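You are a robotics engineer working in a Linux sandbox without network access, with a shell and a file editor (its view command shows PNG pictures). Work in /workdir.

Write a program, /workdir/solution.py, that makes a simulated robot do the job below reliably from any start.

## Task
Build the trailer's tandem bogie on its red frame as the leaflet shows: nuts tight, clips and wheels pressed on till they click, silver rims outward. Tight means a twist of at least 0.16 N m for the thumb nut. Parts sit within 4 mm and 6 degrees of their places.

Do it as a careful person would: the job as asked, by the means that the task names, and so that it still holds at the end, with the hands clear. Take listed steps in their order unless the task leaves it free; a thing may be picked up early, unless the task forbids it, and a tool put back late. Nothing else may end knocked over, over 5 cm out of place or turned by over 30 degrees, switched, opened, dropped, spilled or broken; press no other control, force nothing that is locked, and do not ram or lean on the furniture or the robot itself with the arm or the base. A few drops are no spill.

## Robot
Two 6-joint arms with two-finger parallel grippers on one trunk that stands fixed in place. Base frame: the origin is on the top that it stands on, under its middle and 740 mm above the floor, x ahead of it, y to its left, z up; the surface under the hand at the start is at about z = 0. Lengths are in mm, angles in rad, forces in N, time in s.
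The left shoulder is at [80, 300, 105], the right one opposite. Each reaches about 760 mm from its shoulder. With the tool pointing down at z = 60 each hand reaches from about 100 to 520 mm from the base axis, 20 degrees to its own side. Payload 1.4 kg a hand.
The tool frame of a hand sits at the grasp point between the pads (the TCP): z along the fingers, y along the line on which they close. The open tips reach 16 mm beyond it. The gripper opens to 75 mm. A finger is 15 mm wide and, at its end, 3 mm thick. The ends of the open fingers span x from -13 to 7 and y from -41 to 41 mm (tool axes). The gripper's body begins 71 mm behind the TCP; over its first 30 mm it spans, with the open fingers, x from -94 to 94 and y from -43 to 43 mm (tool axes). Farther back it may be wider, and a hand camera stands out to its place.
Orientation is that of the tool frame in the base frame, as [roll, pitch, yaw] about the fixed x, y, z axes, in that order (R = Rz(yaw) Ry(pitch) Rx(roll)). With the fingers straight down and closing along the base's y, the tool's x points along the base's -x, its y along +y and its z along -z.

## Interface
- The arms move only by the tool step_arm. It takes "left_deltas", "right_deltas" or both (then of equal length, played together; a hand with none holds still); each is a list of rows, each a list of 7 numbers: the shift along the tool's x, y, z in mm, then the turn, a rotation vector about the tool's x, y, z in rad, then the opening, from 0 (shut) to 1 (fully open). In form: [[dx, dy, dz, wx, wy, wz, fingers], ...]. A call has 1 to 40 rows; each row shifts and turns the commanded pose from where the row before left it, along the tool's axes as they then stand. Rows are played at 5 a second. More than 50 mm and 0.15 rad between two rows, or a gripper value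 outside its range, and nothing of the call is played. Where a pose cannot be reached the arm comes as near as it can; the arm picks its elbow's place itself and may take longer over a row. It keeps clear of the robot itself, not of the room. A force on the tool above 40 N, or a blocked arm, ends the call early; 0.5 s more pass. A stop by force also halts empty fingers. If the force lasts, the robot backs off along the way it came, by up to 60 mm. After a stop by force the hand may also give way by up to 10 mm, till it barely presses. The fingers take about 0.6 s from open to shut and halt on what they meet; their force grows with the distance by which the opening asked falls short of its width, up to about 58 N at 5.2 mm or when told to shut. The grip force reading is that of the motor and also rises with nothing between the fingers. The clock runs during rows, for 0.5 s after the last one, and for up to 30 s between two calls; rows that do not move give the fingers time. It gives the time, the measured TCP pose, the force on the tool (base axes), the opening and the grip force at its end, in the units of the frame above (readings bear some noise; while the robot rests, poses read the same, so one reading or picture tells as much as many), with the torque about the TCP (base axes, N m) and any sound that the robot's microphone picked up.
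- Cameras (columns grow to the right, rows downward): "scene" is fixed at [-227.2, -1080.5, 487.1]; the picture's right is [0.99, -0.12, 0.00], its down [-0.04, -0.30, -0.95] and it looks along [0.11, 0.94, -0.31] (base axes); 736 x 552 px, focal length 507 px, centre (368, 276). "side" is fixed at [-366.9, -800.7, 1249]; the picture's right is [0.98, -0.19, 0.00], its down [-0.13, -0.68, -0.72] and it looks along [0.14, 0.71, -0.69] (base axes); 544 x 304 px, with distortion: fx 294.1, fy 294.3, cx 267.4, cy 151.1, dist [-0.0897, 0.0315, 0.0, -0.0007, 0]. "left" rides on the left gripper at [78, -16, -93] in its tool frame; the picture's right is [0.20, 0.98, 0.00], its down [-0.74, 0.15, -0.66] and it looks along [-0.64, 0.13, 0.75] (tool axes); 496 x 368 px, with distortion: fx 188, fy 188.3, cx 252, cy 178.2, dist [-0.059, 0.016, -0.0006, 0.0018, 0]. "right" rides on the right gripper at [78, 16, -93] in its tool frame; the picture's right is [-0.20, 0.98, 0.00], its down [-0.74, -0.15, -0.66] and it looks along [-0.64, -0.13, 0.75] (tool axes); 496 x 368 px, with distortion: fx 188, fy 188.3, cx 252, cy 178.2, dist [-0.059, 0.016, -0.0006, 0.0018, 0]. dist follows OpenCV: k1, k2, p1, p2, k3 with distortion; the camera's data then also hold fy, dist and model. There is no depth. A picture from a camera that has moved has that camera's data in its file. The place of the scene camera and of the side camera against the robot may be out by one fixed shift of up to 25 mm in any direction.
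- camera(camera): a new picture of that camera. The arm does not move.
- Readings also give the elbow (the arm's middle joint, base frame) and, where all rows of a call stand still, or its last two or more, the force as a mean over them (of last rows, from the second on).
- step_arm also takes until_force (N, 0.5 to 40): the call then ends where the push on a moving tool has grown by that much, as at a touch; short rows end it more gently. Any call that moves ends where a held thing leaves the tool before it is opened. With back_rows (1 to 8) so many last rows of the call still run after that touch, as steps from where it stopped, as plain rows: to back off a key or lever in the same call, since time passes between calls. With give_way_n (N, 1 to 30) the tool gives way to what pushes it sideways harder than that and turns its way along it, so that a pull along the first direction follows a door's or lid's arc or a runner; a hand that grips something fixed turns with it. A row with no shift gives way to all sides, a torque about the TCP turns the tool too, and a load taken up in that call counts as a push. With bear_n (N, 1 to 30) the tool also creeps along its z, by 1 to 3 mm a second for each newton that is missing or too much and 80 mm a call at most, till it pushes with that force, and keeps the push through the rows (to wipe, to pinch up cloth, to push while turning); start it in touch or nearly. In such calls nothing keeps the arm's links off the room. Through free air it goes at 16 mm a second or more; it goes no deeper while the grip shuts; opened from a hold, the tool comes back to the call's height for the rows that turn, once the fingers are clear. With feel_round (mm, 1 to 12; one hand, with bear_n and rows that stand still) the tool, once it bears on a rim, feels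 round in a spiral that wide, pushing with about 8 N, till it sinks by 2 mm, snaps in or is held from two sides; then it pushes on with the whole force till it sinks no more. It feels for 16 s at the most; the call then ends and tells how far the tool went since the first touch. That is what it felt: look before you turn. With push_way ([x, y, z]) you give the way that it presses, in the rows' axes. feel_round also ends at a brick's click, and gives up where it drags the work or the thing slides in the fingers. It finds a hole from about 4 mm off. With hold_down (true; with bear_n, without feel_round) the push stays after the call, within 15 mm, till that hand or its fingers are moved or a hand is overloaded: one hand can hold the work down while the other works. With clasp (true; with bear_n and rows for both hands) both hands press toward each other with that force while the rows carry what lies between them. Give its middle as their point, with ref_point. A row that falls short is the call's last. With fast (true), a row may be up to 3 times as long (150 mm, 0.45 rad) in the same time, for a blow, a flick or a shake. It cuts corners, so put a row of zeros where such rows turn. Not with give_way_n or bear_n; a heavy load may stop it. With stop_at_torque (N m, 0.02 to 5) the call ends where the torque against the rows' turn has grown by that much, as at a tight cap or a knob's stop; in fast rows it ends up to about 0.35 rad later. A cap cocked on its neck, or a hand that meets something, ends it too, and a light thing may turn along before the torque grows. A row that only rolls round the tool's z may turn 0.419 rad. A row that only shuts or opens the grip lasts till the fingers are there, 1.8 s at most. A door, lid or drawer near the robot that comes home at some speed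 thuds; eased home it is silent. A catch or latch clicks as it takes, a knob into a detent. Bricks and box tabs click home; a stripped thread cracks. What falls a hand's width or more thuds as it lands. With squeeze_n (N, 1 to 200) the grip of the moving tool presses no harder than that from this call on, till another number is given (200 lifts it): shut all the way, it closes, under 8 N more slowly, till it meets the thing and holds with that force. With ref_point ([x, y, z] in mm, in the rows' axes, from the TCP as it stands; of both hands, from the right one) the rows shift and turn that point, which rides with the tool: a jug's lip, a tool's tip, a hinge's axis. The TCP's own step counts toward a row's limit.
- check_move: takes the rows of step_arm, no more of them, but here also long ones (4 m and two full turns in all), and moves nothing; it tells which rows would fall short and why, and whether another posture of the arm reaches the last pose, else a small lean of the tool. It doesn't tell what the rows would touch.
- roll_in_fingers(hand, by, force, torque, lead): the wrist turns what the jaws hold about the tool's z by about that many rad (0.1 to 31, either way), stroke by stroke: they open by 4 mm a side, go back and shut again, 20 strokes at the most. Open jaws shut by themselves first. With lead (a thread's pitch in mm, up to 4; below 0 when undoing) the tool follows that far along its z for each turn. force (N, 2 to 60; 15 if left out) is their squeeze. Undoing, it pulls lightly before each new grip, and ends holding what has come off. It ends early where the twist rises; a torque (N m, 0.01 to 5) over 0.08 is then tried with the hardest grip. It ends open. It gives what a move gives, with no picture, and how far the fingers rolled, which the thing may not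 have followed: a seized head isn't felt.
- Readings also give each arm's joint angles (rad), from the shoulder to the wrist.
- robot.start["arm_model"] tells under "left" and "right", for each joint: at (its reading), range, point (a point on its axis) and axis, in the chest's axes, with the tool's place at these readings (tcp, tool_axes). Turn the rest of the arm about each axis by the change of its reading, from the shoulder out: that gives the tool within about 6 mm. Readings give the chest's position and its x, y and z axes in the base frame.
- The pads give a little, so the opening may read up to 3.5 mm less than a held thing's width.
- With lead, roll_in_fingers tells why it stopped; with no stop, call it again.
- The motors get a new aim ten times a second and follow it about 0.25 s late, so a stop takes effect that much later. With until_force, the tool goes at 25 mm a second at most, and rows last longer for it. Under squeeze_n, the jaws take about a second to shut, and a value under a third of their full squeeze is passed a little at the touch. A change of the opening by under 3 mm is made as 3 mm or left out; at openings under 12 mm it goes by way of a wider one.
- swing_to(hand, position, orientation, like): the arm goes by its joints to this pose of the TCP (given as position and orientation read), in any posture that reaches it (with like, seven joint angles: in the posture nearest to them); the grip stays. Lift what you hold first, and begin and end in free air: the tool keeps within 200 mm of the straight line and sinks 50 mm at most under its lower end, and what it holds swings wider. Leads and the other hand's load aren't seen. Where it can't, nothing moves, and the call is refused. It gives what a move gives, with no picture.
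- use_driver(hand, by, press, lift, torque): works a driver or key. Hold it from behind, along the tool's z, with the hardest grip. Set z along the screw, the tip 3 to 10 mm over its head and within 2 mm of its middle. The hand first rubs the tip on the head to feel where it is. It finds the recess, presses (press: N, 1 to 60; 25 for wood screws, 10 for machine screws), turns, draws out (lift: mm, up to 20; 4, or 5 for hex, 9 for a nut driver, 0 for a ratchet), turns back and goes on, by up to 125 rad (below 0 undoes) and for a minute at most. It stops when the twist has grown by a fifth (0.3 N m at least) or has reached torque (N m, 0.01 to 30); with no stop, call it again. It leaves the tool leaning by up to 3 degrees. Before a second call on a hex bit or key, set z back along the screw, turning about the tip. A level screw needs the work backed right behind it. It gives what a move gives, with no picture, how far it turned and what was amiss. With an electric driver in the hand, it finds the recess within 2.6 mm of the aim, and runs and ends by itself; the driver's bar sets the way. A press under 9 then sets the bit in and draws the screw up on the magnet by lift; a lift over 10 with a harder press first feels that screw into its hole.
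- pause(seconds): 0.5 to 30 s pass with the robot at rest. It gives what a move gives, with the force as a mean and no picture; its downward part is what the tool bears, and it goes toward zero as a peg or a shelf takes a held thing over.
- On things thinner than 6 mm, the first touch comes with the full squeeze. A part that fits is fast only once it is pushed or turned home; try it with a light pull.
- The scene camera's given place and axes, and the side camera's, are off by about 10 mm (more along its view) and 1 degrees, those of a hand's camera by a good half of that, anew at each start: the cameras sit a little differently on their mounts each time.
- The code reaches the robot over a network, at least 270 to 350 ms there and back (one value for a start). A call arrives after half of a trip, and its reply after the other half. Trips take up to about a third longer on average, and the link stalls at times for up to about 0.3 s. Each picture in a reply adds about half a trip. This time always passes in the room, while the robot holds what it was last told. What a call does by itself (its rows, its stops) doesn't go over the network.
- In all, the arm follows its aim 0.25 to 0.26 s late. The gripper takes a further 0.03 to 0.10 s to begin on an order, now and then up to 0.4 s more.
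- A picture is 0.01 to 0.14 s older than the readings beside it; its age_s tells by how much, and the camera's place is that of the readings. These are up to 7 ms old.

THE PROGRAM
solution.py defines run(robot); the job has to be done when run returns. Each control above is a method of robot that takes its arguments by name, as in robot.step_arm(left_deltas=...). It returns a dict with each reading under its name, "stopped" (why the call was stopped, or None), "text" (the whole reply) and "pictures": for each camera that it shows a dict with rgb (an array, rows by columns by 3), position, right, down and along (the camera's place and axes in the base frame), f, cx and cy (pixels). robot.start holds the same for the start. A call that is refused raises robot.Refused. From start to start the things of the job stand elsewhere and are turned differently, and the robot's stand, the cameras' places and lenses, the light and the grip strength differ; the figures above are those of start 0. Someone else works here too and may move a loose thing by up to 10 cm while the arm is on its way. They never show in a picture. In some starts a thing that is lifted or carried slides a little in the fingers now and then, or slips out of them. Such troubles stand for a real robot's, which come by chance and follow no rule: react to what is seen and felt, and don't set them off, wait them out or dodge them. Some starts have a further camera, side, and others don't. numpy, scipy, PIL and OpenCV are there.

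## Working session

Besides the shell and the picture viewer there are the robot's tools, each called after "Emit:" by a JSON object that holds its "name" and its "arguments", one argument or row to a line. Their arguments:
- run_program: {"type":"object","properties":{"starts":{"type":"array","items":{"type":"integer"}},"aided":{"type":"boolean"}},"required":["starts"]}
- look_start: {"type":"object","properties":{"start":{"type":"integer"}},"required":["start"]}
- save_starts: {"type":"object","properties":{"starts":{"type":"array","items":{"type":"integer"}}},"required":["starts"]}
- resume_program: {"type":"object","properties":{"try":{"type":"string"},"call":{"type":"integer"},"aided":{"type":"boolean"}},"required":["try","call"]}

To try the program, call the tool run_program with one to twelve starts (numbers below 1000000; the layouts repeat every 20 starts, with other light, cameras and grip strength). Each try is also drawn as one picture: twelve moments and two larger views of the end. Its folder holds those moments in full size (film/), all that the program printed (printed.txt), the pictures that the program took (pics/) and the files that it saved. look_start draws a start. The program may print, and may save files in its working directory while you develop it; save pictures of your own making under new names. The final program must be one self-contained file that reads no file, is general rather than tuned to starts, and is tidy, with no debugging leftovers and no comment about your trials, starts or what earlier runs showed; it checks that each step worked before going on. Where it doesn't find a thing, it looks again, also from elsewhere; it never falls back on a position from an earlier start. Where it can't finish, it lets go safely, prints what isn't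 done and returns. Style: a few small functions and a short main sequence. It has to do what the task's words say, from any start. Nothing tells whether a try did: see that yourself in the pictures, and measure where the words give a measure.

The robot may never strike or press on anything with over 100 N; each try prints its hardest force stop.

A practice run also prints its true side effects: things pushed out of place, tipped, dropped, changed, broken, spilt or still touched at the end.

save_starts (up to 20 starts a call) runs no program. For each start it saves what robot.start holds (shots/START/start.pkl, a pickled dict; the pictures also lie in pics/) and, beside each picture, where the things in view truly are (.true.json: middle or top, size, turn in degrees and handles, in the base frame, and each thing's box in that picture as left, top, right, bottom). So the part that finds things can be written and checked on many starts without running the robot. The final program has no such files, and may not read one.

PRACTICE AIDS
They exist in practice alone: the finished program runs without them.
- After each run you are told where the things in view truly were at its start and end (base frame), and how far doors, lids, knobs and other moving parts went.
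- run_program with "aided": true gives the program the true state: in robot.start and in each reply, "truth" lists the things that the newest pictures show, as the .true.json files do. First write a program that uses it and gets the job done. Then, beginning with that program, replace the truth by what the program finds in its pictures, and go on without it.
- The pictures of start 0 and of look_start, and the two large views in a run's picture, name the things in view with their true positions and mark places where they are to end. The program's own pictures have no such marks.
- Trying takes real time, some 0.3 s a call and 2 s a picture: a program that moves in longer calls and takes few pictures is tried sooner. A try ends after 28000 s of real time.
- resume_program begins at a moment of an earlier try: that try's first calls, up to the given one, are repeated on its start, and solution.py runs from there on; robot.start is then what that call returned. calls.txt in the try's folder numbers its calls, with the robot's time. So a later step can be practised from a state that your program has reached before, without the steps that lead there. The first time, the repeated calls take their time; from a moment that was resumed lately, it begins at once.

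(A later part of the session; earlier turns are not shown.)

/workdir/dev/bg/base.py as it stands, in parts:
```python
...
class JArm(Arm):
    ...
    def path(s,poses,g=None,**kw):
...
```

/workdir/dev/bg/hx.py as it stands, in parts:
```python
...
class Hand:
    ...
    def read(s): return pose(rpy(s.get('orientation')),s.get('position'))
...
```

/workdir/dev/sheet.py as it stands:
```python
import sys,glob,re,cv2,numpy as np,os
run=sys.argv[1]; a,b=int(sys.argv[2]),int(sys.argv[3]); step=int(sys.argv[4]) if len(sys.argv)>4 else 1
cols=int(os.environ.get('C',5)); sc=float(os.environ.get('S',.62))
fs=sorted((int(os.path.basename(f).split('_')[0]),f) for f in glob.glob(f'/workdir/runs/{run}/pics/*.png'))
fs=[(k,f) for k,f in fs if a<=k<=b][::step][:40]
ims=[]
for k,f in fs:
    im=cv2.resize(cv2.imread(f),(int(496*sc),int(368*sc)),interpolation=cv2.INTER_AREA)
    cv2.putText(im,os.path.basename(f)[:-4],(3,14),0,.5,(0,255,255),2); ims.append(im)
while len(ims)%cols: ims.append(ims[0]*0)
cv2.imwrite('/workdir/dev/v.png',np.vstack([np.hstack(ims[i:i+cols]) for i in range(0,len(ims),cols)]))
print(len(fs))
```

View /workdir/dev/v.png

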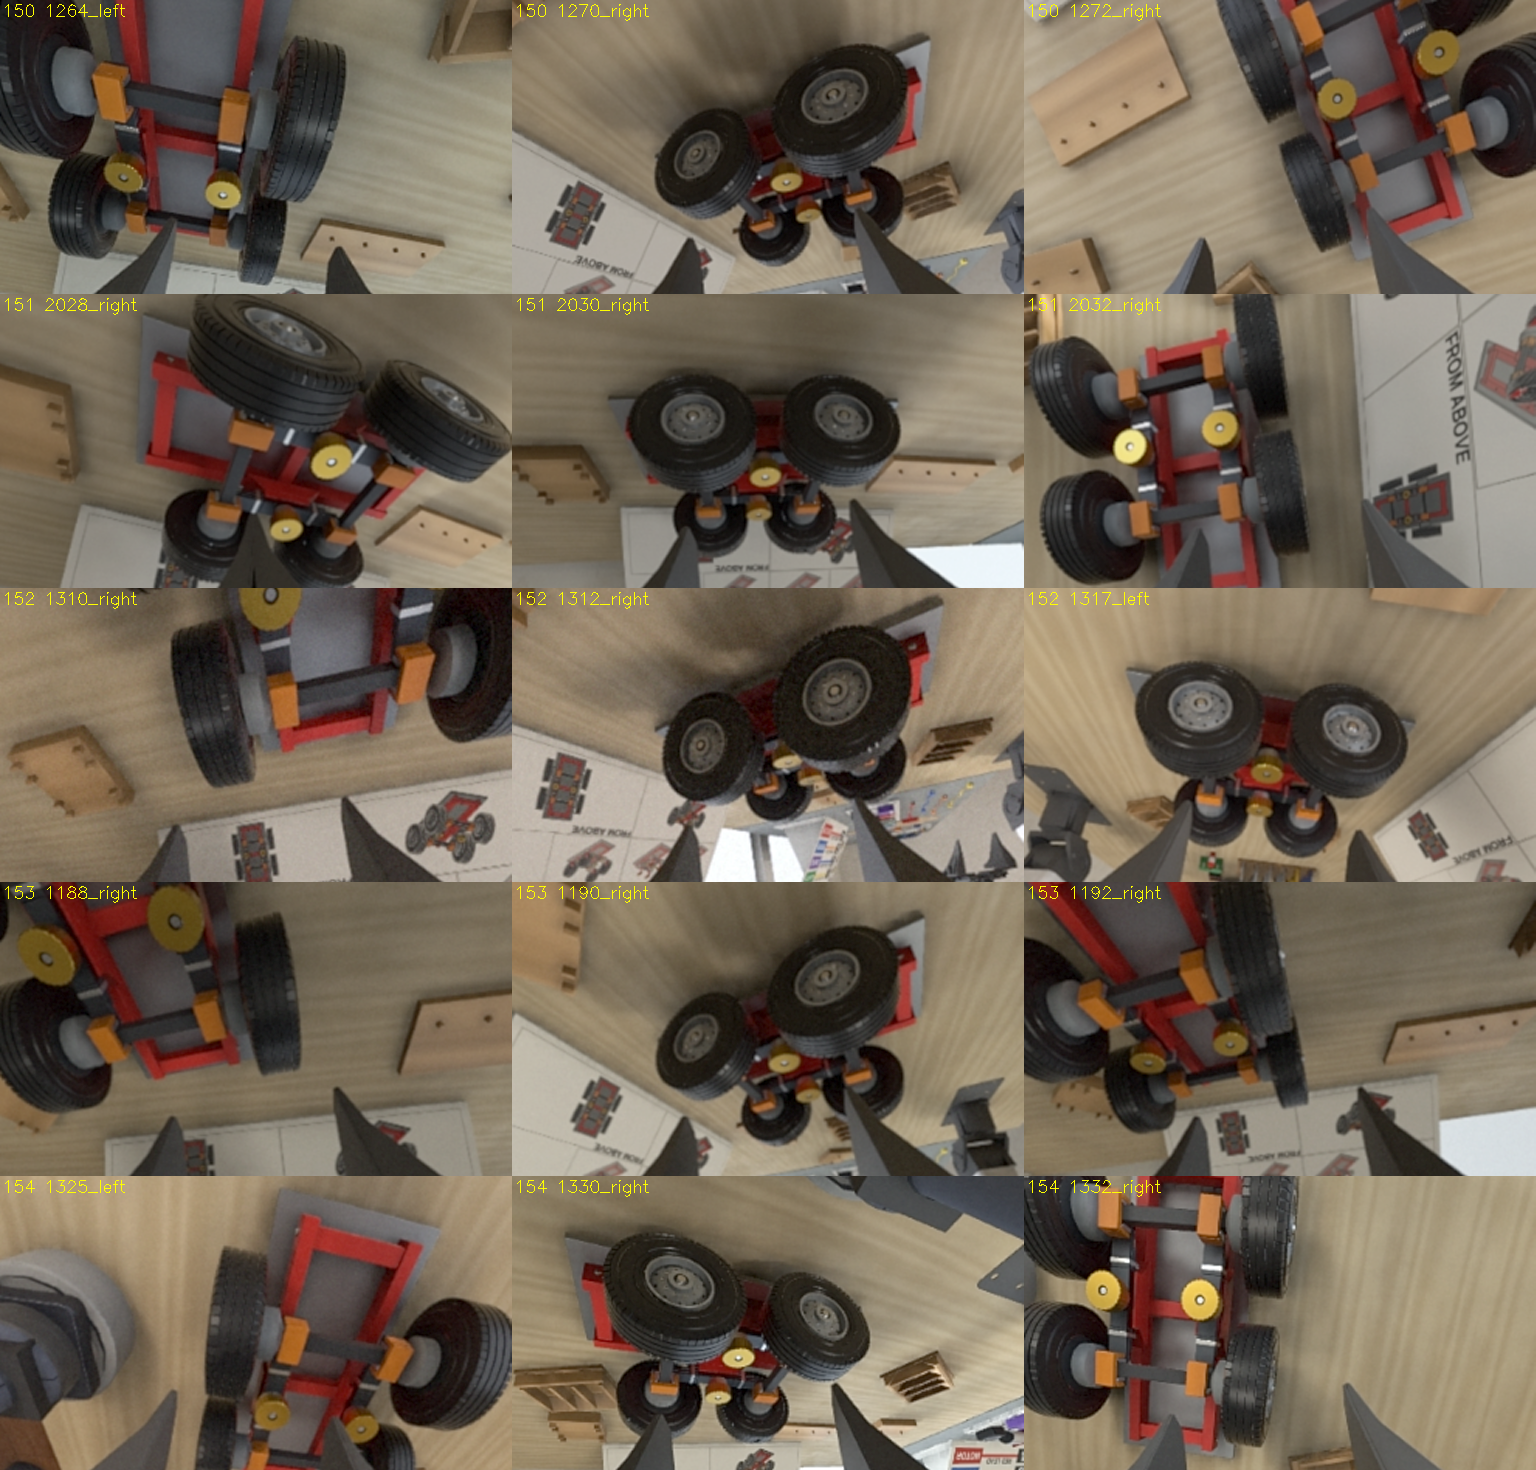

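View /workdir/dev/w.png

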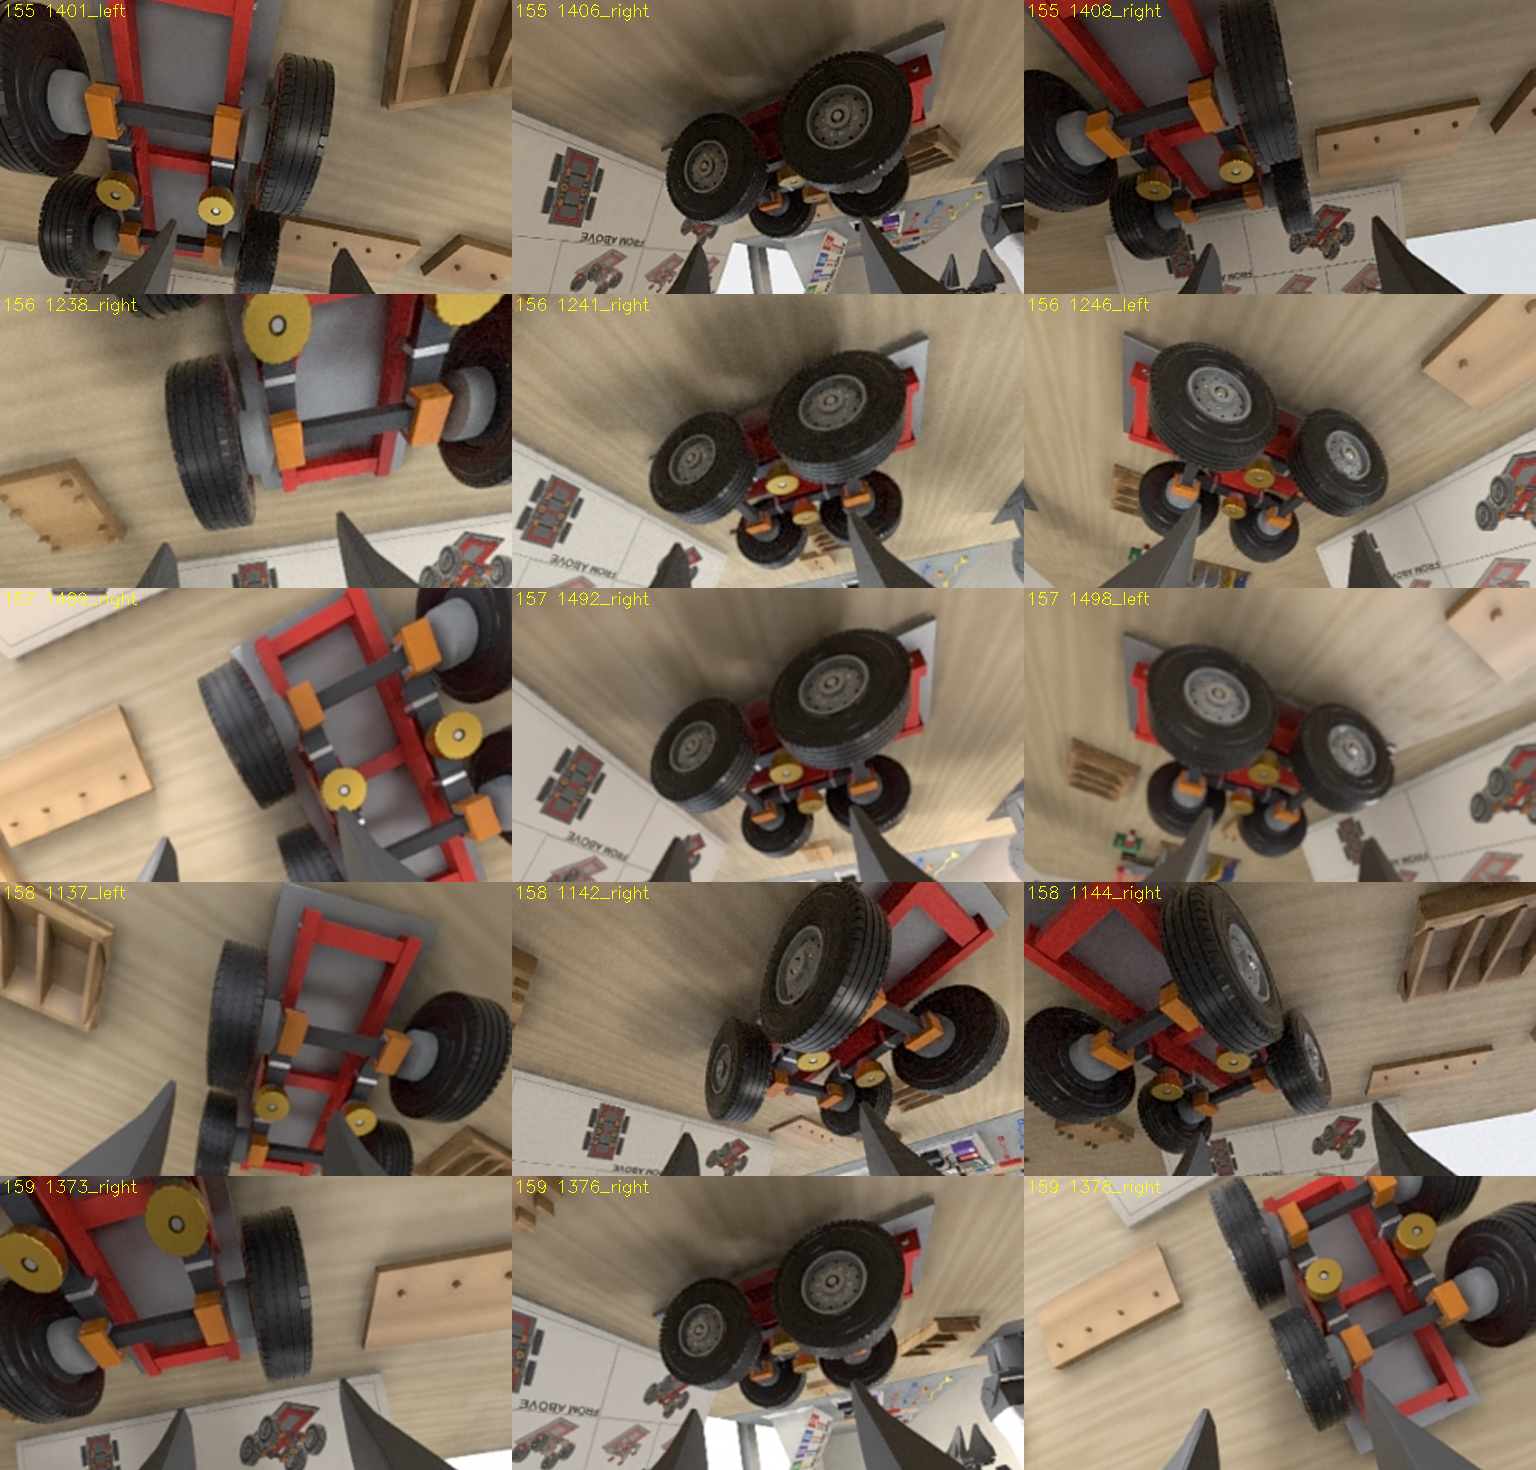

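```bash
cd /workdir/dev; C=8 S=.4 python sheet.py 062_start151 1860 2032 1; cp v.png w.png; cat > /tmp/o.py <<'E'
import cv2,glob,os,numpy as np,json
rows=[]
for s,a,c in ((152,700,900),(156,150,260),(157,150,400),(158,60,190)):
    fs=sorted((int(os.path.basename(f).split('_')[0]),f) for f in glob.glob(f'/workdir/runs/062_start{s}/pics/*.png'))
    ims=[]
    for k,f in fs:
        if a<=k<=c:
            im=cv2.resize(cv2.imread(f)[40:240,150:350],(118,118),interpolation=cv2.INTER_AREA)
            cv2.putText(im,f'{s} {k}',(2,11),0,.38,(0,255,255),1); ims.append(im)
    while len(ims)%14: ims.append(ims[0]*0)
    rows+=[np.hstack(ims[i:i+14]) for i in range(0,len(ims),14)]
cv2.imwrite('v.png',np.vstack(rows)); print(len(rows))
E
python /tmp/o.py
```

```text
20
11
```

View /workdir/dev/w.png

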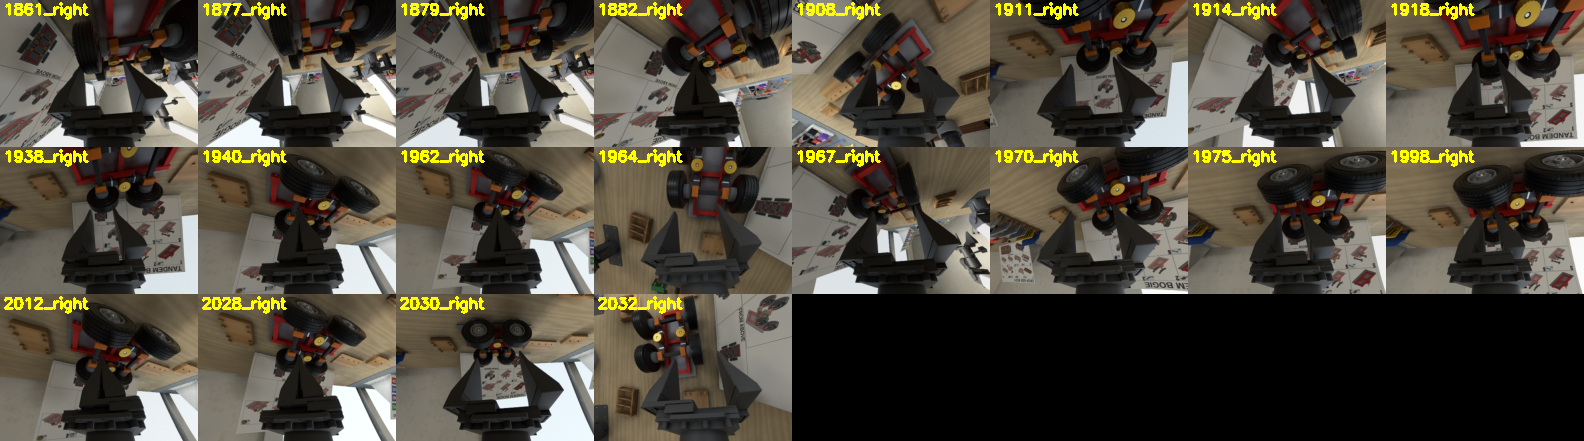

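View /workdir/dev/v.png

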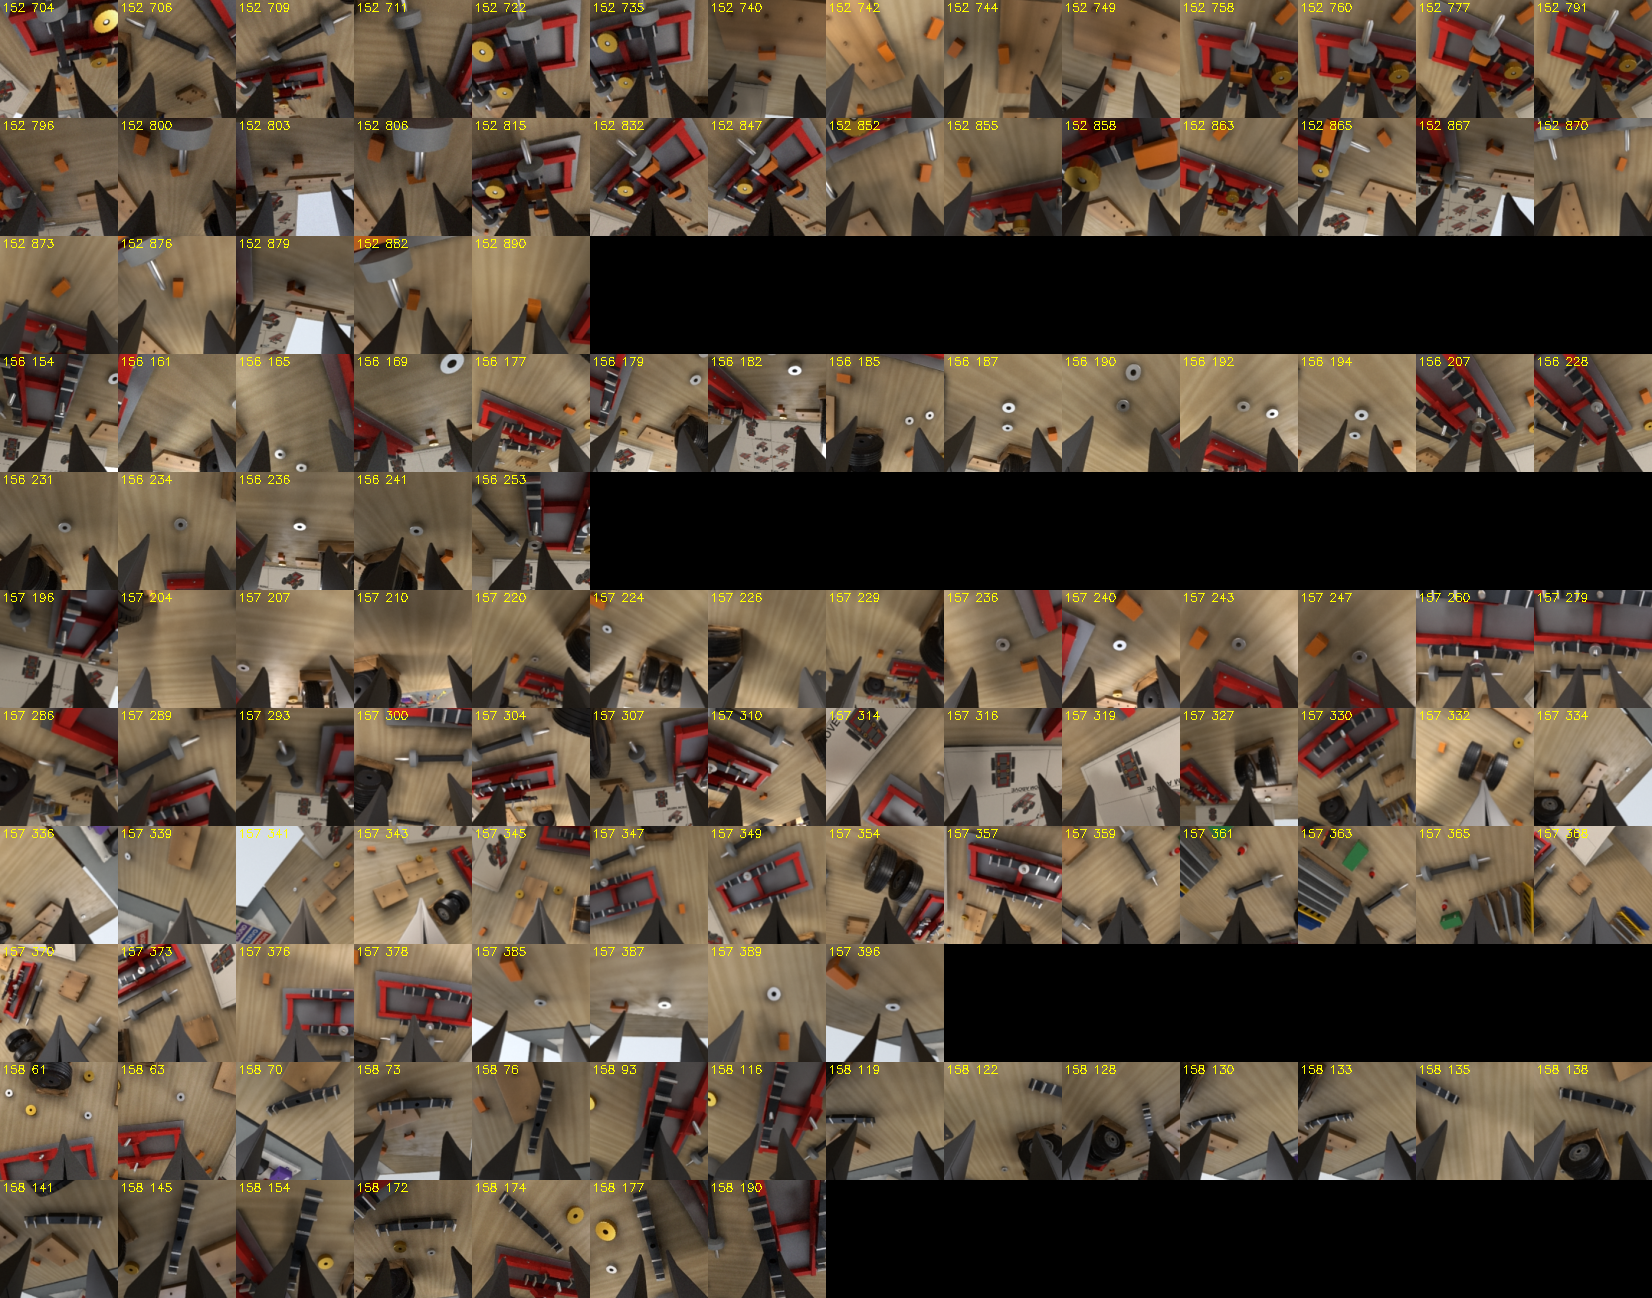

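```bash
cd /workdir && md5sum solution.py src_061/solution_final.txt && python3 -c "import ast;ast.parse(open('solution.py').read());print('parses')" && wc -l solution.py && grep -nE "open\(|np\.load|imread|imwrite|pickle|truth" solution.py | head
```

```text
490a9259b4731a26c0eaef61e81c8492  solution.py
490a9259b4731a26c0eaef61e81c8492  src_061/solution_final.txt
parses
2329 solution.py
```

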